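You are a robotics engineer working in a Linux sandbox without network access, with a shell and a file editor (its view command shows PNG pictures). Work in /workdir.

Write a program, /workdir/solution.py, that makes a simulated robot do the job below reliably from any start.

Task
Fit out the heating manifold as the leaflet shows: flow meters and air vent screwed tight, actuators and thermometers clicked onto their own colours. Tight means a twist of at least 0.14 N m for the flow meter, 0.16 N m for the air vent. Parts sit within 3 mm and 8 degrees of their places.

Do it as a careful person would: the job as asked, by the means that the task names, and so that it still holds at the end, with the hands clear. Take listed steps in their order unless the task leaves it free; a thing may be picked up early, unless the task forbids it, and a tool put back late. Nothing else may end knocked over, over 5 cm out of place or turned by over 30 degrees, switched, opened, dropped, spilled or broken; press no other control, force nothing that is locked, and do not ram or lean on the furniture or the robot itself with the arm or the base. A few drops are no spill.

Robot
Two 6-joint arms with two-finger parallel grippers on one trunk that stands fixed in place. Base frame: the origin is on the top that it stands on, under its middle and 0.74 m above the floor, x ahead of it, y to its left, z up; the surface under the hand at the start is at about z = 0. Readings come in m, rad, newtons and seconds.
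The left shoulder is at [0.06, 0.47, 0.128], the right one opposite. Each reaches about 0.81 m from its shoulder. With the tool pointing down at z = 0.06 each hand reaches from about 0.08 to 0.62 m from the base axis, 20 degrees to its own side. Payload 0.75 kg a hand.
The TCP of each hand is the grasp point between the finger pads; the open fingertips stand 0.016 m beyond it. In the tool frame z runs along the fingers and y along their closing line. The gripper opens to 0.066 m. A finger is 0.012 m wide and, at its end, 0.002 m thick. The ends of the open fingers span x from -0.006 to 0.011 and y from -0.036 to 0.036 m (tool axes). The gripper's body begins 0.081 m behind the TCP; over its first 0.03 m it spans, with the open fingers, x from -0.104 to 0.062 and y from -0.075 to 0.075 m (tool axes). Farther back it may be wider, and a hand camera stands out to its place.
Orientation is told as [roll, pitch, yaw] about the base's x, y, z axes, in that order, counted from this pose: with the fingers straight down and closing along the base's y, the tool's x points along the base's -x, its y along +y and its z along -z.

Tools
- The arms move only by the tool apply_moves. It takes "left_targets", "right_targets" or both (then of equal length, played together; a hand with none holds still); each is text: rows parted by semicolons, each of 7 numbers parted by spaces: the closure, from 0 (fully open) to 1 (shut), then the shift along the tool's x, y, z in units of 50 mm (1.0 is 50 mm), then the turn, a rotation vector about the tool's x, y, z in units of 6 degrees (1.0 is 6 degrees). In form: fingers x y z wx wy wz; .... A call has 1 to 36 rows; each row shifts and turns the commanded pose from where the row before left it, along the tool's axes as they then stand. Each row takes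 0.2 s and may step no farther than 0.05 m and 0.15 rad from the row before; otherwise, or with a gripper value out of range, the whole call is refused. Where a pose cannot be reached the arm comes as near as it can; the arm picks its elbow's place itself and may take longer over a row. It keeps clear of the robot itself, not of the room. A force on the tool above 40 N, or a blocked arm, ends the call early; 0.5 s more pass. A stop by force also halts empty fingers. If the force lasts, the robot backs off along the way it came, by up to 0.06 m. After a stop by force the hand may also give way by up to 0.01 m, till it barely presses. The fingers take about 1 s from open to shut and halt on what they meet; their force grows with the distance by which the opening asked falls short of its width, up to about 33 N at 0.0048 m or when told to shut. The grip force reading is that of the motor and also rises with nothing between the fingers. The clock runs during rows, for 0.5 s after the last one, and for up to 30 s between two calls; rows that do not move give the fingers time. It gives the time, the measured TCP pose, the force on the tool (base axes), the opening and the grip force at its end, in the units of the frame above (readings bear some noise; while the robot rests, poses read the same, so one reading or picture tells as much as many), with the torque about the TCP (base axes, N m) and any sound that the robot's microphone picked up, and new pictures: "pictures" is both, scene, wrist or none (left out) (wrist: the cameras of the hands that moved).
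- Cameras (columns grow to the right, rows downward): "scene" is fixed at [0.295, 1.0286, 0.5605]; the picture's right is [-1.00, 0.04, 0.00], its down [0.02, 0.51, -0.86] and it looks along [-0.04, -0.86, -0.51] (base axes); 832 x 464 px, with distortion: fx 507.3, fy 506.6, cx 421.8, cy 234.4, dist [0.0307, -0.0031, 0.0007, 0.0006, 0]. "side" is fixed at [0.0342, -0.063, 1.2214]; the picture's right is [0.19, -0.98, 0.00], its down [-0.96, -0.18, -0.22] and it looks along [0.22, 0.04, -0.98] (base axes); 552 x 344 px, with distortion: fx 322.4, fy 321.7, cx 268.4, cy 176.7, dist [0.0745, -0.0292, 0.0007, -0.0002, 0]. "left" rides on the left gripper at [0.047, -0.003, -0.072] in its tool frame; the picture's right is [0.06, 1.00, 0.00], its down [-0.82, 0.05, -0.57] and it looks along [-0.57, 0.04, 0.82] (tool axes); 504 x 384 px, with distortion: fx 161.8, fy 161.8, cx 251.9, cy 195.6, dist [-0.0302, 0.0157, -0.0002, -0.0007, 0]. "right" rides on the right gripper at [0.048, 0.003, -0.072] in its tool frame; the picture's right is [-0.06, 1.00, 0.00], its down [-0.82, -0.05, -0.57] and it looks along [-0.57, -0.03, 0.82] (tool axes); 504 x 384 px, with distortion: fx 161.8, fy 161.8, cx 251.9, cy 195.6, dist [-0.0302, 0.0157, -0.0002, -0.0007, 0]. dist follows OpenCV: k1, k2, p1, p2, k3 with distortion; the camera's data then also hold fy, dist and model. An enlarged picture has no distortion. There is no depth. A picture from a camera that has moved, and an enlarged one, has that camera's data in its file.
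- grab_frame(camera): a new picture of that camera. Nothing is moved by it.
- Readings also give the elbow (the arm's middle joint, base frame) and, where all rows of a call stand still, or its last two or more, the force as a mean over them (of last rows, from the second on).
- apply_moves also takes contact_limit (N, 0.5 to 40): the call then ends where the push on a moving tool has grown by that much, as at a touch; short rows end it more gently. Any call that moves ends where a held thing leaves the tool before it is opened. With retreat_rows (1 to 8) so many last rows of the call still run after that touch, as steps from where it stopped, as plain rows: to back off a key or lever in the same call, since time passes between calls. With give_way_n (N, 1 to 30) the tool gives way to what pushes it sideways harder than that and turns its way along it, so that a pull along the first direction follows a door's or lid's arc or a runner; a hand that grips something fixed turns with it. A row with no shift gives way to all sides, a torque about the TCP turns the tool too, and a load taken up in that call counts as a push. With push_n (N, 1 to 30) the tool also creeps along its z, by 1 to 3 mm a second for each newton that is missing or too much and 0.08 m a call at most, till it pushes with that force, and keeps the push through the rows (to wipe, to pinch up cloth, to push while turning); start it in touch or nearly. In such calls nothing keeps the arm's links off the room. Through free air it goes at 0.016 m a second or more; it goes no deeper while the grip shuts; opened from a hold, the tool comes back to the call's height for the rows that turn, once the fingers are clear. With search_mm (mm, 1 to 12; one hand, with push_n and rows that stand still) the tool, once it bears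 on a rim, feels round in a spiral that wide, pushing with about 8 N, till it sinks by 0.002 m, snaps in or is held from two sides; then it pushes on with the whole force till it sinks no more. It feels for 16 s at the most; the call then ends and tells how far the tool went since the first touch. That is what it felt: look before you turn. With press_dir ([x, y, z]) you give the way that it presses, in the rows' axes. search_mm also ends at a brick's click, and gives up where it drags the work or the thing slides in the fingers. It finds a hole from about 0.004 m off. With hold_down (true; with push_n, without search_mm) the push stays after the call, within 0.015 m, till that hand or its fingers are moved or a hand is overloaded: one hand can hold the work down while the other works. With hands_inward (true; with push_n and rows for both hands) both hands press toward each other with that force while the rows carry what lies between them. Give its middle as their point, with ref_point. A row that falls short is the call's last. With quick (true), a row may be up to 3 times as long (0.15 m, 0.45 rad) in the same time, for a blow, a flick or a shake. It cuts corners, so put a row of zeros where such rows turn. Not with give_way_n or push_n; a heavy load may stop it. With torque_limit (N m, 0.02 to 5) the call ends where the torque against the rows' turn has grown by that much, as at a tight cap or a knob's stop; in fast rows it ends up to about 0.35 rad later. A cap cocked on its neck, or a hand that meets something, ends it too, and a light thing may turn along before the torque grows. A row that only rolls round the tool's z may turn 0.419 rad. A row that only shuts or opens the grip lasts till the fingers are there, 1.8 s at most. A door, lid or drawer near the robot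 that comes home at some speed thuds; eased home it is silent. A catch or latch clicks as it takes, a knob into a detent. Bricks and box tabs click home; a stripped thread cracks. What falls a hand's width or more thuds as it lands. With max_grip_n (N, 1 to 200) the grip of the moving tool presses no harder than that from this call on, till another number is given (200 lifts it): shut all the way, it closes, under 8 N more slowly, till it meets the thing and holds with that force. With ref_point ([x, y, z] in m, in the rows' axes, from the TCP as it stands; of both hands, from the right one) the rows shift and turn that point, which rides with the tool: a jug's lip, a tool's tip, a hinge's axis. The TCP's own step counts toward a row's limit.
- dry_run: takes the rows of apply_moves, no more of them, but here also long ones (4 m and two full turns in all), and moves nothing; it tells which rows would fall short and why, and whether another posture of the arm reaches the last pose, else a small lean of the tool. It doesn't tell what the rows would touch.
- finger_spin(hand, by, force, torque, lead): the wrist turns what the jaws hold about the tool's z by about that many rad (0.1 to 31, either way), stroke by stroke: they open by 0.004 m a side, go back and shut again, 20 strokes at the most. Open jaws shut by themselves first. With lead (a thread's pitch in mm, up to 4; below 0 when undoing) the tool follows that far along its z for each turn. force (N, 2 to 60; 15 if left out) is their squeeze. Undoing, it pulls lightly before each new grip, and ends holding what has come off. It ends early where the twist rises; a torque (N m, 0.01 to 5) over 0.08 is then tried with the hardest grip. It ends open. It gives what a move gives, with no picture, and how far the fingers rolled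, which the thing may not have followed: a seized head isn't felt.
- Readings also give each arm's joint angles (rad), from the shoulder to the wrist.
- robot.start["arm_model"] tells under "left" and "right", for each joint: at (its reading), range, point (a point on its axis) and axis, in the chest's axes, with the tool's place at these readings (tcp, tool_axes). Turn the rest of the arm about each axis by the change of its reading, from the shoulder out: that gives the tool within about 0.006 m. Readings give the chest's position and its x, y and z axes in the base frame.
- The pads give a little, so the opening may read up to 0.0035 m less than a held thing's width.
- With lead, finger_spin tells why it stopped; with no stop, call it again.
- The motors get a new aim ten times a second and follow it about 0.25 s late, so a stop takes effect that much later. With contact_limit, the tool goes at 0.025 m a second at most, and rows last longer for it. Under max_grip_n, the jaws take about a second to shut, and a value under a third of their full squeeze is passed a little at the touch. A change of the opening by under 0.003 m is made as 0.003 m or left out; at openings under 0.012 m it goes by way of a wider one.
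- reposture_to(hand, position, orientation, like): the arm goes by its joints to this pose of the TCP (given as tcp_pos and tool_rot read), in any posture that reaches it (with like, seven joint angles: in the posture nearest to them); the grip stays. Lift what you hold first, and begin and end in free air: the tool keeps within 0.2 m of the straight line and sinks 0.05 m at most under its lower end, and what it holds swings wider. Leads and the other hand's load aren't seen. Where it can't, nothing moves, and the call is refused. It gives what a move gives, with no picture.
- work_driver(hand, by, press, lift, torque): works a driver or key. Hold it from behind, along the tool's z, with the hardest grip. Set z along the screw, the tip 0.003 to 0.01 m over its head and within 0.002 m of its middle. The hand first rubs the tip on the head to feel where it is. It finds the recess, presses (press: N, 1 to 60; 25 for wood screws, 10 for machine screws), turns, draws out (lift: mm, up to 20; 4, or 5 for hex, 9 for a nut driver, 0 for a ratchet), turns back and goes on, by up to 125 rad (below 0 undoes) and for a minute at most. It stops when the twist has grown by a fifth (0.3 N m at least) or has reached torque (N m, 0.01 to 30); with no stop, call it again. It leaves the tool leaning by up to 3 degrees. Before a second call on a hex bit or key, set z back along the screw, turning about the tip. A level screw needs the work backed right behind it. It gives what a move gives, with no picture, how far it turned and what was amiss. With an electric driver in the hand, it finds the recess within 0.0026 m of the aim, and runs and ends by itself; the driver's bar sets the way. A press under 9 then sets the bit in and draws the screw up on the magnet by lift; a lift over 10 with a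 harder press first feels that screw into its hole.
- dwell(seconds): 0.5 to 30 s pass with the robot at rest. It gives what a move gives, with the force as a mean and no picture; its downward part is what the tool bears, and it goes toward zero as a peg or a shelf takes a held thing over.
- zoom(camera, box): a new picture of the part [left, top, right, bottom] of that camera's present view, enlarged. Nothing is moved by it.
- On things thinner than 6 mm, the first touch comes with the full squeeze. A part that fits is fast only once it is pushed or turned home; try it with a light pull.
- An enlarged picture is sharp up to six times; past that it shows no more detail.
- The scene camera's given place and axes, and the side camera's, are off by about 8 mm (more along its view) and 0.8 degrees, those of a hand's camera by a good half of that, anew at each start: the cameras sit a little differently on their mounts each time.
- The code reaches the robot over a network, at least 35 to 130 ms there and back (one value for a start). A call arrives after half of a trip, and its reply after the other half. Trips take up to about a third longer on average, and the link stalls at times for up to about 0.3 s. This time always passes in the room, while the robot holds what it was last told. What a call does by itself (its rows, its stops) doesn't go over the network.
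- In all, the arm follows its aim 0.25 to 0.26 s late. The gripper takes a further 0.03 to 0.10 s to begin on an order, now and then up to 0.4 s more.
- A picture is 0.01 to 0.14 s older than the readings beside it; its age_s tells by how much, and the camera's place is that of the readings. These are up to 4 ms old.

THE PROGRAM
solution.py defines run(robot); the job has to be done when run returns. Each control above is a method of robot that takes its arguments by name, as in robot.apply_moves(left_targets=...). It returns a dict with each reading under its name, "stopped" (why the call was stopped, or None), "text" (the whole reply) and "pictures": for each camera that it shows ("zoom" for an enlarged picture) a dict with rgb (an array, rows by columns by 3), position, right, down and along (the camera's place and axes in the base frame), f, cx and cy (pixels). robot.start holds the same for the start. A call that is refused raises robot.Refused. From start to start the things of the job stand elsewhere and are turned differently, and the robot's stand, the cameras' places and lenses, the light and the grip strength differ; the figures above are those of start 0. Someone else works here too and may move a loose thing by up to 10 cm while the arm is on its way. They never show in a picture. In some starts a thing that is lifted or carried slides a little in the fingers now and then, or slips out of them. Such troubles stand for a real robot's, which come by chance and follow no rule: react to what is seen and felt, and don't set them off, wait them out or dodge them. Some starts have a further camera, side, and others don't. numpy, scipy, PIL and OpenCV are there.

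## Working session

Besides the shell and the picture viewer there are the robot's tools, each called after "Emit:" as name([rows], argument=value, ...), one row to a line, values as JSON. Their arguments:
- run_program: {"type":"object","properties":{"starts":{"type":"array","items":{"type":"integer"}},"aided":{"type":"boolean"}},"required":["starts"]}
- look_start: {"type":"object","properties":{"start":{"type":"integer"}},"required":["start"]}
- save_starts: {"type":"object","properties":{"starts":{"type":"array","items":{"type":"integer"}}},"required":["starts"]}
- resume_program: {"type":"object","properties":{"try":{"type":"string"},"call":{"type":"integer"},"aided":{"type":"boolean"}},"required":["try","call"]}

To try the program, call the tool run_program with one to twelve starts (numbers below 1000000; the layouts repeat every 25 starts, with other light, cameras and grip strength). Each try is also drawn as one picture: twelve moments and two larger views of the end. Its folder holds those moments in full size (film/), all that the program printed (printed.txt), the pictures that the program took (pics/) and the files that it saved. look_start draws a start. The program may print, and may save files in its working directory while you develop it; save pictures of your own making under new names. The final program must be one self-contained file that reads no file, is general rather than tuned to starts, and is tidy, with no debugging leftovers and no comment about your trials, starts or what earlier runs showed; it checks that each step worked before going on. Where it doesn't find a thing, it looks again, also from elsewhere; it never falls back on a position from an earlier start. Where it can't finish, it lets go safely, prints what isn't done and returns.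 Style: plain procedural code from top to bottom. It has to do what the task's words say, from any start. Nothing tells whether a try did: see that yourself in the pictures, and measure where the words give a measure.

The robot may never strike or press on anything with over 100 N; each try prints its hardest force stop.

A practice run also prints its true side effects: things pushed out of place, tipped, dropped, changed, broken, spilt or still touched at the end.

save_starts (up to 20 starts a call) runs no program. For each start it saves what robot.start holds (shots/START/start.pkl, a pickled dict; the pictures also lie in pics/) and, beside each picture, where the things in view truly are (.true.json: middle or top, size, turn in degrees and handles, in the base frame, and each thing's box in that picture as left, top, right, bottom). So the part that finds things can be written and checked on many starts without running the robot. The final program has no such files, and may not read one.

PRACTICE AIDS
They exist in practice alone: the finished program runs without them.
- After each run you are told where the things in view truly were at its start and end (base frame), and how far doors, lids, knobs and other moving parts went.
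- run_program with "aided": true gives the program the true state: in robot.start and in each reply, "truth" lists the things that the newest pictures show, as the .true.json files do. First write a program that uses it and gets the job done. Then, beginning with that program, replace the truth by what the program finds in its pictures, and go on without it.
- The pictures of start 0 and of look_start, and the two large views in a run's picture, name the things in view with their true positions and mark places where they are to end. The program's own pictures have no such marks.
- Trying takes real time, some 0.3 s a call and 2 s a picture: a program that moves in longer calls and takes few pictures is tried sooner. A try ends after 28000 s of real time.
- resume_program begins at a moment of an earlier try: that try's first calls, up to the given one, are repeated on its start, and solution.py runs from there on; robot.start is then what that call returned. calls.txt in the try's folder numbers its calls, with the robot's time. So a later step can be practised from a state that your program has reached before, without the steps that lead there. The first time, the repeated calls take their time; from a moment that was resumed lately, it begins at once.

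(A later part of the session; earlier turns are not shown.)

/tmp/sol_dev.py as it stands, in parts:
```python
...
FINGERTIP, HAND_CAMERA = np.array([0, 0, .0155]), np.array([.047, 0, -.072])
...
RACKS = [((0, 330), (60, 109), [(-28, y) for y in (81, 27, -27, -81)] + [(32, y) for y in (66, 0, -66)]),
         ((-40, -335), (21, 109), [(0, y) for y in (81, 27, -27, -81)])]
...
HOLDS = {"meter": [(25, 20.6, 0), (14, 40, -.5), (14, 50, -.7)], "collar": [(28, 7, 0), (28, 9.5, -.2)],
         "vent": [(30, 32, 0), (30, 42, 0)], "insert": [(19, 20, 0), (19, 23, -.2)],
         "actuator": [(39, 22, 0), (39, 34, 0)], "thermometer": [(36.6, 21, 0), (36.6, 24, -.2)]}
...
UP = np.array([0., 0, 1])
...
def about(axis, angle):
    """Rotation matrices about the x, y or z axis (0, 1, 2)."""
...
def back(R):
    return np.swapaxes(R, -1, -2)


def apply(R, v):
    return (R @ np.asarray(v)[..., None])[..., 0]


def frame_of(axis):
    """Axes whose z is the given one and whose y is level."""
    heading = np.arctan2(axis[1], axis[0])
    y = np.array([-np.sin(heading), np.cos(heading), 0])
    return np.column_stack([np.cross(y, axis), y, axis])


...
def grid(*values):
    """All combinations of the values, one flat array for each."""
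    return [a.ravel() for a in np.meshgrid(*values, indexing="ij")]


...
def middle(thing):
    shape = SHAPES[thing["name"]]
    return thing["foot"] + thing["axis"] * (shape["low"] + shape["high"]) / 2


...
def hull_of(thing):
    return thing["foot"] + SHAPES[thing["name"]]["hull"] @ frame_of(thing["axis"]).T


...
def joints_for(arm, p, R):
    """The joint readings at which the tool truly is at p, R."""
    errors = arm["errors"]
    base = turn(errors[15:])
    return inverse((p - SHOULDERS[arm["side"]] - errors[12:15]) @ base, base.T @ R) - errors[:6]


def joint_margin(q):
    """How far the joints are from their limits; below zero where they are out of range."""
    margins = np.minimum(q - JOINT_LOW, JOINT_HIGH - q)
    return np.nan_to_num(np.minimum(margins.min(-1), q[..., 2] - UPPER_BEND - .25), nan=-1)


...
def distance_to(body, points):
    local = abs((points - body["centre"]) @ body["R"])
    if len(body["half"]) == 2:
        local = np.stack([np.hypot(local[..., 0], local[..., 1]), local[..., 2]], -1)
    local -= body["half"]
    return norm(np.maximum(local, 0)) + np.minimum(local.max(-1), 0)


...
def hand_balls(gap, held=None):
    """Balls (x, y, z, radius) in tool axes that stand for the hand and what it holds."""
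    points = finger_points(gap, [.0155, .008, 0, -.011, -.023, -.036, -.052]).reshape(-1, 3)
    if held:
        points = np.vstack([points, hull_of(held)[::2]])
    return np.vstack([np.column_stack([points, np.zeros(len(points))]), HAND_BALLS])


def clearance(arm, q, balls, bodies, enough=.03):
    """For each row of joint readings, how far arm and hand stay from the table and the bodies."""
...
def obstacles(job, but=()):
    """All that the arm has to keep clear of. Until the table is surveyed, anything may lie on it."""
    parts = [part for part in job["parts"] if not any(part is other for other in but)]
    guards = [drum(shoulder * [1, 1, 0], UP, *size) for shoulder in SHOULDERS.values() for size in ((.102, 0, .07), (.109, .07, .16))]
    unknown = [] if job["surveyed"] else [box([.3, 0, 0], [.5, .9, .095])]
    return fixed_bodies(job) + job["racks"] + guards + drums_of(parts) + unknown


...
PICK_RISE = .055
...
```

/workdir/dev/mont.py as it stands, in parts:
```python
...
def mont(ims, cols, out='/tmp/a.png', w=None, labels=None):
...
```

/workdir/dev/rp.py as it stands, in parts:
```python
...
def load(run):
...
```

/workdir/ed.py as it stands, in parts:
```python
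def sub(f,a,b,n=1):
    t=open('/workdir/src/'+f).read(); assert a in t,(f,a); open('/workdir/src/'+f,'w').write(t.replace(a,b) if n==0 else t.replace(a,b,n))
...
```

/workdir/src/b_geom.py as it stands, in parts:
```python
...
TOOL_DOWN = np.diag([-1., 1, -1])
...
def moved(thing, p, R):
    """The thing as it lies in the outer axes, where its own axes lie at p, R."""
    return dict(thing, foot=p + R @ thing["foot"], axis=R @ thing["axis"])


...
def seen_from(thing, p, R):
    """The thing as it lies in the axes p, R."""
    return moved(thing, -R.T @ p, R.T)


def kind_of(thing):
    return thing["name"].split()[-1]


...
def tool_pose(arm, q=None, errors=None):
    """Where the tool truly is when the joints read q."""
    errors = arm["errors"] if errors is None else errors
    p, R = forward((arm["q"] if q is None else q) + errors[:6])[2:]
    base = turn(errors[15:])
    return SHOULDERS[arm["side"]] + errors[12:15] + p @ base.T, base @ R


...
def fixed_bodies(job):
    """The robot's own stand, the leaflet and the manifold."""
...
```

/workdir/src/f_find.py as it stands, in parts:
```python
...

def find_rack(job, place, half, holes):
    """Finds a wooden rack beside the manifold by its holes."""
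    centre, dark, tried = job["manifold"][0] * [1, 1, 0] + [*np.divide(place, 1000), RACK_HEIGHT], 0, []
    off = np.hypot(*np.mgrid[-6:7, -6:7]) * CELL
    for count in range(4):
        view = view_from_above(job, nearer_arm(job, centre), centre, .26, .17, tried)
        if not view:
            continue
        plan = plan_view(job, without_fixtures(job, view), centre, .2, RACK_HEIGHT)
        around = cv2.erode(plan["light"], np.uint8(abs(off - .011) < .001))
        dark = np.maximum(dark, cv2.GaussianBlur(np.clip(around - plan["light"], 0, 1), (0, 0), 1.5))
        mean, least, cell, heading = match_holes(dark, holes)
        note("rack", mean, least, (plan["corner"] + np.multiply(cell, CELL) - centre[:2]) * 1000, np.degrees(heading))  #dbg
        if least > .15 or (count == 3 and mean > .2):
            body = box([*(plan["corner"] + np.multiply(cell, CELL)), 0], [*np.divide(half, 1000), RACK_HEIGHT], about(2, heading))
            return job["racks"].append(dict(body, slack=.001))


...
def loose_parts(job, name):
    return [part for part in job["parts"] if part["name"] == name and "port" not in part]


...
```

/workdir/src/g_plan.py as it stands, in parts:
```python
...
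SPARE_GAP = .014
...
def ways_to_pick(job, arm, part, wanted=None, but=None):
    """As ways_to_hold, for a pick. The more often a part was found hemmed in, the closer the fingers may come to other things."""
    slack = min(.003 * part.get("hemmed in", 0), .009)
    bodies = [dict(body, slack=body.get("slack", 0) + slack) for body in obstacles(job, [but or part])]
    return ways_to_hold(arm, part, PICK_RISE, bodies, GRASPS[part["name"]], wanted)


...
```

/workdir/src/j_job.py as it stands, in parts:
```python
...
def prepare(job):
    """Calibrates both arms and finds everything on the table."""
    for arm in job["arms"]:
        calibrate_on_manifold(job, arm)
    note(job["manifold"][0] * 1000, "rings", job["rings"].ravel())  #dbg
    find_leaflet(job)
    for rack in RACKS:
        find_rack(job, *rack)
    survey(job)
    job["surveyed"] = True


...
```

```bash
cd /workdir && cat > /tmp/q.py <<'EOF'
import glob
fs=[glob.glob('/workdir/runs/038_start18/dbg/%s*'%k)[0] for k in ('0299','0305','0315')]
print(sorted(glob.glob('/workdir/runs/038_start21/dbg/0[23]*parts*'))[-12:][0], sorted(glob.glob('/workdir/runs/038_start16/dbg/02[89]*parts*')))
fs+=[sorted(glob.glob('/workdir/runs/038_start21/dbg/029*parts*'))[k] for k in (0,-1)]
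fs+=[sorted(glob.glob('/workdir/runs/038_start16/dbg/029*parts*'))[-1]]
mont(fs,3,w=520)
EOF
./rx /tmp/q.py; X="saved|push|again (collar|valve|.* actuator|.*thermometer|air)" ./lg 038_start21 284 312 160;  X="saved|push|again (collar|valve|.* actuator|.*thermometer|air)" ./lg 038_start16 293 316 160
```

```text
/workdir/runs/038_start21/dbg/0298_73parts.jpg ['/workdir/runs/038_start16/dbg/0284_62parts.jpg', '/workdir/runs/038_start16/dbg/0287_63parts.jpg', '/workdir/runs/038_start16/dbg/0290_64parts.jpg', '/workdir/runs/038_start16/dbg/0293_65parts.jpg', '/workdir/runs/038_start16/dbg/0296_66parts.jpg']
[285] home 0.789 127 0.789 [0.04 0.04 -0.01 -0.01 -0.18 2.37]
[285] inspect flow meter 0.751 266 [-0.08 -0.16 0.21] [-0.24 0.03] 0.756
[287] ===== flow meter 3 t 600.300 
[287] plan flow meter [-9. -9.] mount [2. 2.] pick [-1. -1.]
[289] again flow meter 1.093 [0.64 181. 0.82 0. 0.18] [2.02 0.23 -0.5 ]
[289] ===== flow meter 3 t 605.000 no grasp brings the flow meter to its place
[290] ===== flow meter 3 t 607.600 
[290] plan flow meter [-9. -9.] mount [2. 2.] pick [-1. -1.]
[292] again flow meter 1.055 [0.65 173. 0.76 0. 0.07] [0.37 -0.17 -0.64]
[292] ===== flow meter 3 t 610.900 no grasp brings the flow meter to its place
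[293] ===== flow meter 3 t 613.100 
[293] plan flow meter [-9. -9.] mount [2. 2.] pick [-1. -1.]
[295] again flow meter 1.046 [0.65 160. 0.73 0. 0.56] [-0.66 -0.73 0.32]
[295] ===== flow meter 3 t 618.000 no grasp brings the flow meter to its place
[296] ===== flow meter 3 t 620.500 
[296] plan flow meter [-9. -9.] mount [2. 2.] pick [1.37 -1. ]
[296] -> 1.551 left [364.39 298.78 10.54] staging 0.025 [21.9 0. 5.67] -105.000 [-0.73 0.67 -0.14] [165.16 96.74 16.18]
[298] again flow meter 1.066 [0.72 269. 0.69 0. -0.15] [0.16 0.71 1.94]
[299] settle [0.42 -0.88 -0.27]
[300] settle [0.51 -1.34 6.25]
[301] > apply_moves {} stopped in row 2 (left hand): the force on the tool passed its limit at 46 N (the readings are from after the stop)
[301] settle [0.94 -1.5 6.53]
[301] ===== flow meter 3 t 629.600 the hand has met something
[302] ===== flow meter 3 t 631.900 
[302] plan flow meter [-9.4 -9.4] mount [2. 2.] pick [1.17 -1. ]
[302] -> 1.290 left [364.55 299.49 12.47] staging 0.025 [21.9 0. 5.67] -105.000 [-0.61 0.78 -0.14] [101.02 112.94 16.18]
[304] again flow meter 1.144 [0.73 270. 0.74 0. 0.04] [-0.17 0.25 -0.2 ]
[305] settle [-0.01 0.36 0.88]
[306] > apply_moves {} stopped in row 3 (left hand): the force on the tool passed its limit at 47 N (the readings are from after the stop)
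[306] settle [2.85 -1.67 12.22]
[306] ===== flow meter 3 t 641.600 the hand has met something
[307] ===== flow meter 3 t 643.800 
[307] plan flow meter [-9.8 -9.8] mount [2. 2.] pick [1.05 -1. ]
[307] -> 1.140 left [364.38 299.74 12.27] staging 0.025 [-18.42 0. 8.31] 97.500 [0.88 -0.45 -0.14] [89.54 115.69 16.18]
[309] again flow meter 1.107 [0.74 234. 0.72 0. -0.12] [-0.35 -0.55 -0.38]
[310] settle [0.2 -0.16 0.22]
[311] settle [0.88 0.41 6.01]
[312] > apply_moves {} stopped in row 2 (left hand): the force on the tool passed its limit at 47 N (the readings are from after the stop)
[312] settle [1.34 0.33 6.45]
[312] ===== flow meter 3 t 658.800 the hand has met something
[293] again flow meter 1.099 [0.76 170. 0.63 0. 0.42] [-0.01 -0.33 0.27]
[293] ===== flow meter 3 t 569.100 no grasp brings the flow meter to its place
[294] ===== flow meter 3 t 571.200 
[294] plan flow meter [-9. -9.] mount [1.1 2. ] pick [1.15 -1. ]
[294] -> 1.247 left [280.84 112.61 11.12] staging 0.025 [-14.34 0. -1.54] 127.500 [0.85 -0.51 -0.14] [130.59 137.58 16.18]
[296] again flow meter 1.194 [0.77 282. 0.75 0. 0.59] [0.54 -0.07 0.3 ]
[297] settle [1.68 -0.4 1.77]
[298] settle [0.4 -1.16 8.22]
[299] settle [0.42 -1.29 8.07]
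[299] ===== flow meter 3 t 582.600 the hand has met something
[300] ===== flow meter 3 t 585.000 
[300] plan flow meter [-9.4 -9.4] mount [1.1 2. ] pick [1.06 -1. ]
[300] -> 0.492 left [281.38 112.54 11.42] staging 0.014 [41.67 0. 41.44] -52.500 [-0.17 -0.98 -0.14] [165.73 153.78 16.18]
[302] again flow meter 1.145 [0.77 309. 0.67 0. 0.66] [-0.67 -0.37 -0.09]
[303] settle [1.27 -0.12 0.49]
[304] settle [4.41 -7.67 19.79]
[304] ===== flow meter 3 t 597.600 the hand has met something
[305] ===== flow meter 3 t 600.000 
[305] plan flow meter [-0.61 -9.8 ] mount [1.1 2. ] pick [1.15 -1. ]
[305] -> 0.531 left [280.7 112.17 11.33] staging 0.014 [48.19 0. 30.13] -67.500 [-0.17 -0.98 -0.14] [165.73 153.78 16.18]
[307] again flow meter 1.092 [0.73 304. 0.64 0. 0.6 ] [-0.02 0.36 0.39]
[308] settle [1.14 -2.05 2.84]
[309] settle [1.28 -6.38 17.15]
[309] ===== flow meter 3 t 608.500 the hand has met something
[310] ===== flow meter 3 t 610.900 
[310] plan flow meter [-10.2 -10.2] mount [1.1 2. ] pick [0.23 -1. ]
[310] -> -0.558 left [280.68 112.53 11.72] staging 0.014 [41.67 0. 41.44] -52.500 [-0.83 0.53 -0.14] [408.87 461.55 16.18]
[312] again flow meter 1.170 [0.79 311. 0.67 0. 0.56] [-2.24 -6.04 -0.18]
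[313] settle [-0.6 0.76 -0.22]
[314] settle [-1.6 -1.32 -0.41]
[315] settle [-0.45 -1.86 1.61]
[316] settle [-0.18 1.48 -2.02]
```

View /tmp/a.png

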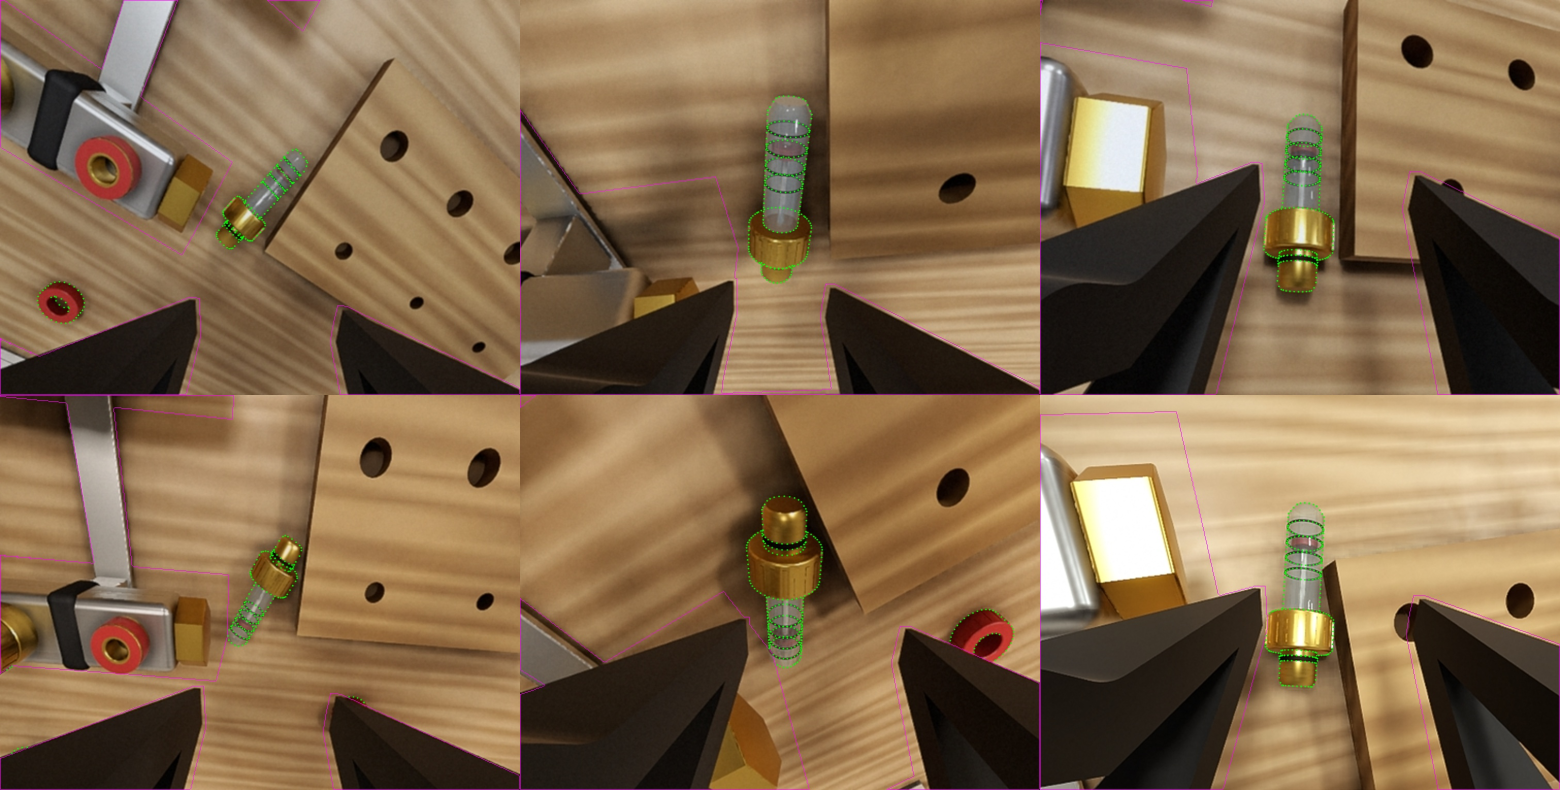

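```bash
cd /workdir && sed -n 50,126p src/a_head.py | cut -c1-190; sed -n '/^def finger_points/,/^def without/p' src/b_geom.py | head -110
```

```text
def boss_profile(inner, outer, colour):
    return [(inner, -16, ""), (outer, -16, colour), (outer, 0, colour), (inner, 0, "brass")]


# Every thing is a solid of revolution, mm: radius, height, and the look of the face that starts at this corner.
PROFILES = {
    "flow meter": [(0, 0, "brass"), (5.7, 0, "brass"), (6.95, 1.85, "brass"), (6.95, 9.05, "black"), (7.25, 9.25, "black"),
                   (7.25, 10.9, "black"), (6.9, 11.1, "brass"), (6.9, 13, "brass"), (11.5, 13, "brass"),
                   (12.7, 14.2, "brass"), (12.7, 25.9, "brass"), (11.5, 27.05, "brass"), (7, 27.05, "glass"),
                   (7, 66, "glass"), (4.9, 69.2, "glass"), (0, 69.2, "")],
    "collar": [(8, 0, "red"), (13.3, 0, "red"), (14.1, .8, "red"), (14.1, 12.35, "red"), (13.3, 13.15, "red"),
               (8, 13.15, "red"), (7.6, 12.75, "red"), (7.6, .4, "red")],
    "air vent": [(0, 0, "brass"), (3.7, 0, "brass"), (4.9, 1.85, "brass"), (4.9, 13, "brass"), (8.95, 13, "brass"),
                 (8.95, 17, "brass"), (14.95, 21.05, "brass"), (14.95, 54, "brass"), (16, 54, "brass"), (16, 59.65, "brass"),
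                 (4.8, 59.65, "black"), (4.8, 67.4, "black"), (4.1, 68.1, "black"), (0, 68.1, "")],
    "valve insert": [(0, 0, "brass"), (5.85, 0, "brass"), (7, 1.8, "brass"), (7, 3.85, "black"), (7.25, 4.05, "black"),
                     (7.25, 5.75, "black"), (7, 5.95, "brass"), (7, 8.85, "black"), (7.25, 9.05, "black"),
                     (7.25, 10.7, "black"), (7, 10.9, "brass"), (7, 13.35, "steel"), (9.55, 13.35, "steel"),
                     (9.55, 25.3, "steel"), (8.9, 26.05, "grey"), (1.9, 26.05, "steel"), (1.9, 31.9, "steel"), (0, 31.9, "")],
    **{f"{colour} actuator": actuator_profile(colour) for colour in ACTUATOR_COLOURS},
    **{f"{colour} thermometer": thermometer_profile(colour) for colour in ("red", "blue")},
    "meter port": boss_profile(7.3, 13, "brass"),
    "vent port": boss_profile(5.3, 11, "brass"),
    **{f"{colour} port": boss_profile(4.9, 11, colour) for colour in ("red", "blue")},
    "seat": [(7.3, -16, ""), (17, -16, "ring"), (17, -13.3, "ring"), (14, -13.3, "brass"), (14, 0, "brass"), (7.3, 0, "brass")],
}
PROFILES["collared meter"] = (PROFILES["flow meter"][:12] + [(r, z + 27.1, "red") for r, z, _ in PROFILES["collar"][1:6]]
                              + [(7, 40.25, "glass")] + PROFILES["flow meter"][13:])
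# Thin dark lines round a part, mm: radius, height.
LINES = {**{name: [(6.9, height) for height in (43.4, 49.4, 55.4, 61.4)] for name in ("flow meter", "collared meter")},
         **{f"{colour} actuator": [(19.6, 32.7)] for colour in ACTUATOR_COLOURS}}
# The tops of the ports from the manifold's middle, mm.
PORTS = ([("meter port", 55, y) for y in (82.5, 27.5, -27.5, -82.5)] + [("seat", -55, y) for y in (82.5, 27.5, -27.5, -82.5)]
         + [("vent port", 55, -140.5), ("red port", 55, 137.5), ("blue port", -55, 137.5)])
# The two wooden racks beside the manifold, mm: where to look for them from its middle, their half sizes, their holes.
RACKS = [((0, 330), (60, 109), [(-28, y) for y in (81, 27, -27, -81)] + [(32, y) for y in (66, 0, -66)]),
         ((-40, -335), (21, 109), [(0, y) for y in (81, 27, -27, -81)])]
RACK_HEIGHT = .021
# How the axis of a loose part may lean from upright, degrees.
RESTS = {"meter": (98, 70), "collar": (0, 90), "vent": (88,), "insert": (0, 78, 90), "actuator": (90, 0, 180),
         "thermometer": (0, 45, 90, 25, 180)}
# Where the fingers may hold a part, mm: width, height, and how good that is.
HOLDS = {"meter": [(25, 20.6, 0), (14, 40, -.5), (14, 50, -.7)], "collar": [(28, 7, 0), (28, 9.5, -.2)],
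         "vent": [(30, 32, 0), (30, 42, 0)], "insert": [(19, 20, 0), (19, 23, -.2)],
         "actuator": [(39, 22, 0), (39, 34, 0)], "thermometer": [(36.6, 21, 0), (36.6, 24, -.2)]}
# For each kind of part: the level of its foot over the port's top when it is home; how far above home it is clear of its
# place, meets it, and has surely entered; and the fingertips' height on it and their opening when they work it from above.
MOUNTS = {"meter": dict(level=-.0125, clear=.0125, meets=.0125, entered=.009, touch=.0165, gap=.033),
          "collar": dict(level=.0146, clear=.0422, meets=.0422, entered=.037, touch=.0131, gap=.019),
          "vent": dict(level=-.0125, clear=.0125, meets=.0125, entered=.009, touch=.032, gap=.041),
          "insert": dict(level=-.0133, clear=.0133, meets=.0133, entered=.0108, touch=.026, gap=.01),
          "actuator": dict(level=-.0116, clear=.03, meets=.0116, entered=.0075, touch=.0547, gap=.008),
          "thermometer": dict(level=-.0131, clear=.0131, meets=.0131, entered=.0095, touch=.0283, gap=.008)}
THREAD_PITCH = .0015
TIGHT = {"meter": .14, "vent": .16}
SCREWED, CLICKED, PLUGS = ("meter", "vent"), ("actuator", "thermometer"), ("meter", "vent", "insert", "thermometer")
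# The leaflet's steps: which part goes on which port. The actuators' seats are read from the coloured rings.
STEPS = ([("flow meter", port) for port in range(4)] + [("collar", port) for port in range(4)] + [("air vent", 8)]
         + [("valve insert", port) for port in range(4, 8)] + [("actuator", port) for port in range(4, 8)]
         + [("red thermometer", 9), ("blue thermometer", 10)])
KIT = [name for name, _ in STEPS if name != "actuator"] + [f"{colour} actuator" for colour in ACTUATOR_COLOURS]
# Colours relative to the table's wood: log red/green, log green/blue, log green, and the spread of each.
TONES = {
    "wood": [(0, 0, 0, .03, .04, .1), (.07, .08, -.27, .04, .05, .15), (.14, .15, -.7, .06, .08, .3), (-.05, -.08, .16, .03, .04, .08)],
    "brass": [(.15, .58, -.46, .12, .2, .35), (-.04, .25, .1, .08, .17, .22)],
    "white": [(-.16, -.28, .3, .045, .06, .17), (-.1, -.2, 0, .05, .06, .22)],
    "grey": [(-.14, -.26, .05, .045, .06, .3), (-.09, -.18, -.4, .05, .06, .35)],
    "glass": [(-.1, -.17, -.1, .055, .07, .22), (0, -.11, -.41, .1, .08, .22)],
    "black": [(.25, .3, -1.45, .15, .22, .4), (0, 0, -1.3, .1, .17, .45)],
    "red": [(1, 0, -1.6, .27, .2, .5), (.72, -.16, -.8, .22, .11, .3), (.4, -.2, -.4, .15, .08, .25)],
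    "blue": [(-.55, -.72, -.56, .14, .1, .35), (-.28, -.5, -.4, .12, .1, .4)],
    "green": [(-.67, .2, -.28, .17, .13, .35), (-.4, 0, -.15, .14, .11, .3)],
    "yellow": [(.02, .66, -.15, .07, .22, .25), (-.08, .4, .2, .05, .22, .15)],
    "orange": [(.4, .46, -.48, .09, .16, .25), (.22, .2, -.13, .09, .2, .2)],
}

def finger_points(gap, heights):
    """Points round both fingers at these heights along the tool: finger, point, xyz."""
    points = []
    for z in heights:
        x0, x1, y0, y1 = (np.interp(-z, -FINGER[:, 0], FINGER[:, k]) for k in range(1, 5))
        points += [[x, gap / 2 + y, z] for x in np.linspace(x0, x1, 3 if z > -.01 else 4) for y in (y0, y1)]
    return np.array([points, np.multiply(points, [1, -1, 1])])


def hand_balls(gap, held=None):
    """Balls (x, y, z, radius) in tool axes that stand for the hand and what it holds."""
    points = finger_points(gap, [.0155, .008, 0, -.011, -.023, -.036, -.052]).reshape(-1, 3)
    if held:
        points = np.vstack([points, hull_of(held)[::2]])
    return np.vstack([np.column_stack([points, np.zeros(len(points))]), HAND_BALLS])


def clearance(arm, q, balls, bodies, enough=.03):
    """For each row of joint readings, how far arm and hand stay from the table and the bodies."""
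    p, R = tool_pose(arm, q)
    elbow, wrist = (SHOULDERS[arm["side"]] + point for point in forward(q)[:2])
    forearm = elbow[:, None] + (wrist - elbow)[:, None] * np.linspace(0, .85, 6)[:, None]
    points = np.concatenate([p[:, None] + balls[:, :3] @ back(R), forearm], 1)
    radii = np.append(balls[:, 3], np.full(6, .04))
    least = np.minimum((points[..., 2] - radii).min(1) + .004, enough)
    for body in bodies:
        near = distance_to(body, p - R[..., 2] * .06) < .13 + enough
        near |= distance_to(body, forearm).min(1) < .1
        if near.any():
            least[near] = np.minimum(least[near], (distance_to(body, points[near]) - radii).min(1) + body.get("slack", 0))
    return least


def leaflet_body(foot, heading, half_width):
    """The board that leans back from this foot, with the stand behind it."""
    R = about(2, heading) @ about(1, .58)
    return box(foot + R @ [.1, 0, .155], [.1, half_width, .155], R)


def fixed_bodies(job):
    """The robot's own stand, the leaflet and the manifold."""
    bodies = [drum(np.zeros(3), UP, .056, 0, .09), drum(np.zeros(3), UP, .035, 0, .2), job["leaflet"]]
    for shoulder in SHOULDERS.values():
        foot = shoulder * [1, 1, 0]
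        bodies += [drum(foot, UP, .11, 0, .022), drum(foot, UP, .065, 0, .17), box(foot + [-.13, 0, .03], [.08, .06, .035])]
    if job["manifold"]:
        p, R = job["manifold"]
        for x in (-.055, .055):
            bodies.append(box(p + R @ [x, 0, -.054], [.019, .18, .038], R))
        for y in (-.11, .11):
            bodies.append(box(p + R @ [0, y, -.089], [.095, .01, .004], R))
        bodies += drums_of(ports_at(p, R))
    return bodies


def obstacles(job, but=()):
    """All that the arm has to keep clear of. Until the table is surveyed, anything may lie on it."""
    parts = [part for part in job["parts"] if not any(part is other for other in but)]
    guards = [drum(shoulder * [1, 1, 0], UP, *size) for shoulder in SHOULDERS.values() for size in ((.102, 0, .07), (.109, .07, .16))]
    unknown = [] if job["surveyed"] else [box([.3, 0, 0], [.5, .9, .095])]
    return fixed_bodies(job) + job["racks"] + guards + drums_of(parts) + unknown
```

```bash
cd /workdir && ls runs/038_start{18,21,16,17,14} runs/034_start27 | grep -E "job_(2[6-9]|30)|:" | tr '\n' ' '; cat > /tmp/q.py <<'EOF'
import pickle,numpy as np
np.set_printoptions(precision=1,suppress=True,linewidth=200)
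cases=[('038_start18',303),('038_start18',319),('038_start21',296),('038_start16',294),('038_start17',287),('038_start14',266),('034_start27',303)]
for run,n in cases:
    job=pickle.load(open(f'/workdir/runs/{run}/job_{n}.pkl','rb'))
    part=loose_parts(job,'flow meter')[0]; arm=job['arms'][0]
    bodies=[dict(b,slack=0) for b in obstacles(job,[part])]
    print(run,middle(part)*1000,part['axis']*10,'to rack',min(distance_to(job['racks'][0],hull_of(part)))*1000)
    for width,height in [(14,5),(25,20.6),(14,40),(14,50),(14,60)]:
        out=[]
        for off,spare in ((0,.014),(.005,.014),(0,.006)):
            best=(-9,)
            for sg in ((1,-1) if off else (1,)):
              for depth in (.011,):
                ang,az=grid(np.radians(np.arange(-142.5,143,7.5)),np.arange(24)*np.pi/12)
                axis=np.column_stack([np.sin(ang),0*ang,-np.cos(ang)])
                GR=np.stack([np.cross([0,1,0],axis),np.tile([0,1,0],(len(ang),1)),axis],-1)
                foot=np.array([.002,off*sg,depth])-axis*height/1000
                R=frame_of(part['axis'])@about(2,az)@back(GR)
                ok=R[:,2,2]<-.4
                p=part['foot']-apply(R,foot)
                q=np.array([joints_for(arm,p+UP*PICK_RISE*s,R) for s in (0,.4,1)])
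                ok&=joint_margin(q).min(0)>.02
                room=np.min([clearance(arm,l[ok],hand_balls(width/1000+spare),bodies,.02) for l in q],0)
                k=room.argmax(); best=max(best,(room[k]*1000,np.degrees(ang[ok][k]),np.degrees(np.arcsin(R[ok][k][2,1]))))
            out.append(np.array(best))
        print('   ',width,height,*out)
EOF
./rx /tmp/q.py
```

```text
runs/034_start27: job_285.pkl job_289.pkl job_290.pkl job_292.pkl job_293.pkl job_295.pkl job_296.pkl job_299.pkl job_300.pkl job_302.pkl job_303.pkl runs/038_start14: job_261.pkl job_265.pkl job_266.pkl job_282.pkl runs/038_start16: job_280.pkl job_284.pkl job_285.pkl job_287.pkl job_288.pkl job_290.pkl job_291.pkl job_293.pkl job_294.pkl job_299.pkl job_300.pkl job_304.pkl job_305.pkl job_309.pkl runs/038_start17: job_276.pkl job_280.pkl job_281.pkl job_283.pkl job_284.pkl job_286.pkl job_287.pkl job_303.pkl runs/038_start18: job_292.pkl job_296.pkl job_297.pkl job_299.pkl job_300.pkl job_302.pkl job_303.pkl job_309.pkl runs/038_start21: job_287.pkl job_289.pkl job_290.pkl job_292.pkl job_293.pkl job_295.pkl job_296.pkl job_301.pkl job_302.pkl job_306.pkl job_307.pkl 038_start18 [366.8 208.4  11.1] [-9.7  2.  -1.3] to rack 3.5316930887343974
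    14 5 [  4.4  97.5 -44.5] [  4.7  97.5 -29.7] [  6.9 105.  -44.5]
    25 20.6 [ -2.8 127.5 -44.5] [ -2.2 127.5 -44.5] [ -0.2 142.5 -44.5]
    14 40 [ -3.8 -82.5 -14.9] [ -2.9 -90.    0. ] [ -3.  -82.5   0. ]
    14 50 [ -5.1 -90.  -14.9] [ -0.8 -90.  -14.9] [ -2.3 -90.  -14.9]
    14 60 [ -5.4 -97.5 -14.9] [ -2.4 -97.5 -14.9] [ -3.4 -97.5 -14.9]
038_start18 [369.2 222.   11.8] [-9.9  0.3 -1.3] to rack -8.11615740505762
    14 5 [   5.3 -120.    14.9] [   5.7 -120.    14.9] [   5.6 -120.    44.5]
    25 20.6 [ -5.1 142.5  14.9] [ -4.2 135.   14.9] [ -6.  142.5  14.9]
    14 40 [-9] [ -7.8 -97.5   0. ] [ -8.7 -90.    0. ]
    14 50 [-9] [ -8.2 -97.5   0. ] [-9]
    14 60 [-9] [ -7.5 -90.  -29.7] [-9]
038_start21 [364.4 298.8  10.5] [ 8.8 -4.6 -1.2] to rack 2.3249543222569753
    14 5 [ -5.5 -82.5  29.8] [ -2.8  90.  -14.9] [ -3.1  90.  -14.9]
    25 20.6 [ -3.7  97.5 -14.9] [ -2.1  97.5 -14.9] [ -0.7  97.5 -14.9]
    14 40 [ -2.8 -75.  -44.6] [-3.4 97.5 29.8] [ -2.4 112.5  14.9]
    14 50 [ -2.2 -90.  -44.6] [ -1.9 -97.5 -29.8] [ -0.1 -82.5 -44.6]
    14 60 [  -6.1 -112.5  -44.6] [  -3.7 -112.5  -29.8] [  -3.5 -112.5  -44.6]
038_start16 [280.8 112.6  11.1] [-9.5  2.7 -1.3] to rack 2.1409237923641076
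    14 5 [  0.1 120.    0. ] [  4.7 112.5   0. ] [  3.7 112.5   0. ]
    25 20.6 [ -5.5 127.5  14.9] [ -4.3 127.5   0. ] [ -3.6 127.5   0. ]
    14 40 [ -5.7 -52.5 -29.7] [-4.5 45.  44.5] [  -4.8 -120.     0. ]
    14 50 [ -5.8 -52.5 -29.7] [ -2.4 -67.5 -14.9] [ -3.  -60.  -29.7]
    14 60 [-0.9 37.5 14.9] [-0.3 67.5 14.9] [-0.  37.5 14.9]
038_start17 [330.1 214.    9.7] [-9.9  0.  -1.2] to rack 2.249788337597827
    14 5 [-4.1 60.   0. ] [ -2.7  90.  -14.9] [ -1.7 -75.    0. ]
    25 20.6 [ -6.6 -97.5   0. ] [ -3.5 -82.5 -14.9] [ -3.4 -82.5 -14.9]
    14 40 [-2.8 90.  14.9] [  1.8 -97.5 -14.9] [ 1.  90.  14.9]
    14 50 [ -1.6 -97.5 -29.7] [ 1.8 97.5 14.9] [ 0.8 97.5 14.9]
    14 60 [-3.1 97.5 14.9] [ -0.5 105.   14.9] [ -0.5 105.   14.9]
038_start14 [339.9 156.2  10.7] [10.  -0.  -0.8] to rack 6.247282697778453
    14 5 [ -1.2 112.5   0. ] [   0.1 -120.     0. ] [  -0.1 -120.     0. ]
    25 20.6 [-6.  82.5 15. ] [ -6.9 -90.  -29.9] [-5.1 75.  15. ]
    14 40 [ 1.4 37.5 15. ] [  2.  -52.5 -29.9] [ 2.7 37.5 15. ]
    14 50 [  3.7 -67.5 -15. ] [  6.  -52.5   0. ] [  5.4 -52.5   0. ]
    14 60 [  6.7 -67.5   0. ] [  7. -75.   0.] [  7. -75.   0.]
034_start27 [386.7 162.1  11.2] [ 9.9 -0.  -1.2] to rack 0.8906998145139927
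    14 5 [ -2.9 112.5 -14.9] [ -0.4 112.5 -14.9] [ -1.1 112.5 -14.9]
    25 20.6 [ -8.4 120.    0. ] [ -6.1 -90.  -14.9] [-6.9 45.  14.9]
    14 40 [-2.8 52.5  0. ] [-1.3 75.  14.9] [-1.5 52.5  0. ]
    14 50 [ 3.5 52.5  0. ] [  4.5 -67.5 -14.9] [ 4.2 52.5  0. ]
    14 60 [  6.3 -75.    0. ] [  6.3 -75.    0. ] [  6.3 -75.    0. ]
```

```bash
cd /workdir && grep -n '"racks"\|hemmed' src/*.py | cut -c1-170; sed -n '/^def grid/,/^$/p;/^def distance_to/,/^$/p;/^def hull_of/,/^$/p;/^def moved/,/^$/p;/^def seen_from/,/^$/p;/^def joints_for/,/^$/p;/^def joint_margin/,/^$/p' src/b_geom.py
```

```text
src/b_geom.py:277:    return fixed_bodies(job) + job["racks"] + guards + drums_of(parts) + unknown
src/f_find.py:58:            return job["racks"].append(dict(body, slack=.001))
src/f_find.py:107:    levels = [0] + [RACK_HEIGHT] * any(distance_to(rack, spot) < .005 for rack in job["racks"])
src/g_plan.py:71:    """As ways_to_hold, for a pick. The more often a part was found hemmed in, the closer the fingers may come to other things."""
src/g_plan.py:72:    slack = min(.003 * part.get("hemmed in", 0), .009)
src/j_job.py:94:    part["hemmed in"] = part.get("hemmed in", 0) + 1
src/j_job.py:156:           "rings": np.zeros((4, 4)), "parts": [], "racks": [], "surveyed": False, "scene": np.array([.3, 0, 0]),
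def grid(*values):
    """All combinations of the values, one flat array for each."""
    return [a.ravel() for a in np.meshgrid(*values, indexing="ij")]

def moved(thing, p, R):
    """The thing as it lies in the outer axes, where its own axes lie at p, R."""
    return dict(thing, foot=p + R @ thing["foot"], axis=R @ thing["axis"])

def seen_from(thing, p, R):
    """The thing as it lies in the axes p, R."""
    return moved(thing, -R.T @ p, R.T)

def hull_of(thing):
    return thing["foot"] + SHAPES[thing["name"]]["hull"] @ frame_of(thing["axis"]).T

def joints_for(arm, p, R):
    """The joint readings at which the tool truly is at p, R."""
    errors = arm["errors"]
    base = turn(errors[15:])
    return inverse((p - SHOULDERS[arm["side"]] - errors[12:15]) @ base, base.T @ R) - errors[:6]

def joint_margin(q):
    """How far the joints are from their limits; below zero where they are out of range."""
    margins = np.minimum(q - JOINT_LOW, JOINT_HIGH - q)
    return np.nan_to_num(np.minimum(margins.min(-1), q[..., 2] - UPPER_BEND - .25), nan=-1)

def distance_to(body, points):
    local = abs((points - body["centre"]) @ body["R"])
    if len(body["half"]) == 2:
        local = np.stack([np.hypot(local[..., 0], local[..., 1]), local[..., 2]], -1)
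    local -= body["half"]
    return norm(np.maximum(local, 0)) + np.minimum(local.max(-1), 0)
```

```bash
cd /workdir && cat > /tmp/e.py <<'EOF'
from ed import *
s=open('src/g_plan.py').read().rstrip()+'''


def plan_drag(job, arm, part):
    """Plans to straddle the back of a lying part with the fingertips and draw it along the table to where it can be gripped.

    Returns its worth, the part in tool axes, the joint readings, and the shift.
    """
    width, height = np.divide(HOLDS[kind_of(part)][0][:2], 1000)
    tilt, lean, facing = grid(np.arange(-3, 4) * .13, np.arange(-2, 3) * .25, [0, np.pi])
    R = about(2, np.arctan2(part["axis"][1], part["axis"][0])) @ about(0, tilt) @ about(1, lean) @ TOOL_DOWN @ about(2, facing)
    p = part["foot"] + part["axis"] * height - R @ (FINGERTIP + [.003, 0, .36 * width])
    bodies = [dict(body, slack=.004 * any(body is rack for rack in job["racks"].values())) for body in obstacles(job, [part])]
    options = []
    for length, heading in zip(*grid([.03, .055, .08, .12], np.arange(48) * np.pi / 24)):
        way = np.linspace(0, length, 9)[:, None] * about(2, heading)[:, 0]
        free = np.min([distance_to(body, hull_of(part) + way[:, None]) for body in bodies], (0, 2))
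        if free.min() < min(free[0], .005) - .002 or free[-1] < .008:
            continue
        q = joints_for(arm, p + np.vstack([way, way[[0, -1]] + UP * PICK_RISE])[:, None], R)
        room = np.where(joint_margin(q).min(0) > .05, .012, -1)
        for level in q:
            if (room > .003).any():
                room[room > .003] = np.minimum(room[room > .003], clearance(arm, level[room > .003], hand_balls(.7 * width), bodies, .012))
        k = np.where(room > .003, room - .005 * abs(tilt) - .002 * abs(lean), -1).argmax()
        if room[k] > .003:
            options.append((min(free[-1], .03) + 3 * room[k] - .1 * length, k, q[0, k], way[-1]))
    plans = [(-1,)]
    for worth, k, q, shift in sorted(options, key=lambda option: -option[0])[:6]:
        score = ways_to_pick(job, arm, moved(part, shift, np.eye(3)), but=part)[0].max()
        plans.append((score + 20 * worth * (score > 0), dict(seen_from(part, p[k], R[k]), width=.7 * width - SPARE_GAP), q, shift))
    return max(plans, key=lambda plan: plan[0])
'''
open('src/g_plan.py','w').write(s+'\n\n')
sub('b_geom.py','fixed_bodies(job) + job["racks"] + guards','fixed_bodies(job) + list(job["racks"].values()) + guards')
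sub('f_find.py','for rack in job["racks"])','for rack in job["racks"].values())')
sub('f_find.py','def find_rack(job, place, half, holes):\n    """Finds a wooden rack beside the manifold by its holes."""\n','def find_rack(job, number):\n    """Finds a wooden rack beside the manifold by its holes."""\n    place, half, holes = RACKS[number]\n')
sub('f_find.py','            return job["racks"].append(dict(body, slack=.001))\n','            job["racks"][number] = dict(body, slack=.001)\n            return\n')
sub('j_job.py','"racks": [],','"racks": {},')
sub('j_job.py','''    for rack in RACKS:
        find_rack(job, *rack)''','''    for number in range(len(RACKS)):
        find_rack(job, number)''')
EOF
PYTHONPATH=. python3 /tmp/e.py; tail -c 200 src/f_find.py | od -c | tail -3; python3 dev/build.py; cat > /tmp/q.py <<'EOF'
import pickle,time,numpy as np
np.set_printoptions(precision=1,suppress=True,linewidth=200)
cases=[('038_start18',303),('038_start21',296),('038_start16',294),('038_start17',287),('038_start14',266),('034_start27',303)]
for run,n in cases:
    job=pickle.load(open(f'/workdir/runs/{run}/job_{n}.pkl','rb')); job['racks']=dict(enumerate(job['racks']))
    part=loose_parts(job,'flow meter')[0]; part['hemmed in']=0
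    for arm in job['arms']:
        t=time.time(); pl=plan_drag(job,arm,part)
        if len(pl)>1:
            R=tool_pose(arm,pl[2])[1]
            print(run,arm['side'],middle(part)*1000,round(pl[0],2),pl[3]*1000,'tool z',R[:,2]*10,round(time.time()-t,1))
        else: print(run,arm['side'],'none',round(time.time()-t,1))
EOF
./rx /tmp/q.py
```

```text
0000260   t   ,       .   3   )   ,       S   E   A   R   C   H   _   S
0000300   P   O   T   S   )  \n  \n  \n
0000310
038_start18 left [366.8 208.4  11.1] 2.57 [80.  0.  0.] tool z [ 1.9 -2.9 -9.4] 3.9
038_start18 right none 1.8
038_start21 left [364.4 298.8  10.5] 2.49 [119.  -15.7   0. ] tool z [ 1.  -3.4 -9.4] 3.8
038_start21 right none 1.9
038_start16 left [280.8 112.6  11.1] 2.59 [-120.    0.    0.] tool z [-0.7 -2.5 -9.7] 4.3
038_start16 right none 2.0
038_start17 left [330.1 214.    9.7] 2.53 [120.   0.   0.] tool z [-0.  -2.6 -9.7] 4.3
038_start17 right none 2.0
038_start14 left [339.9 156.2  10.7] 2.54 [79.3 10.4  0. ] tool z [-0.  -2.6 -9.7] 4.1
038_start14 right none 2.0
034_start27 left [386.7 162.1  11.2] 2.31 [55.  0.  0.] tool z [-0.  -1.3 -9.9] 4.5
034_start27 right none 2.0
```

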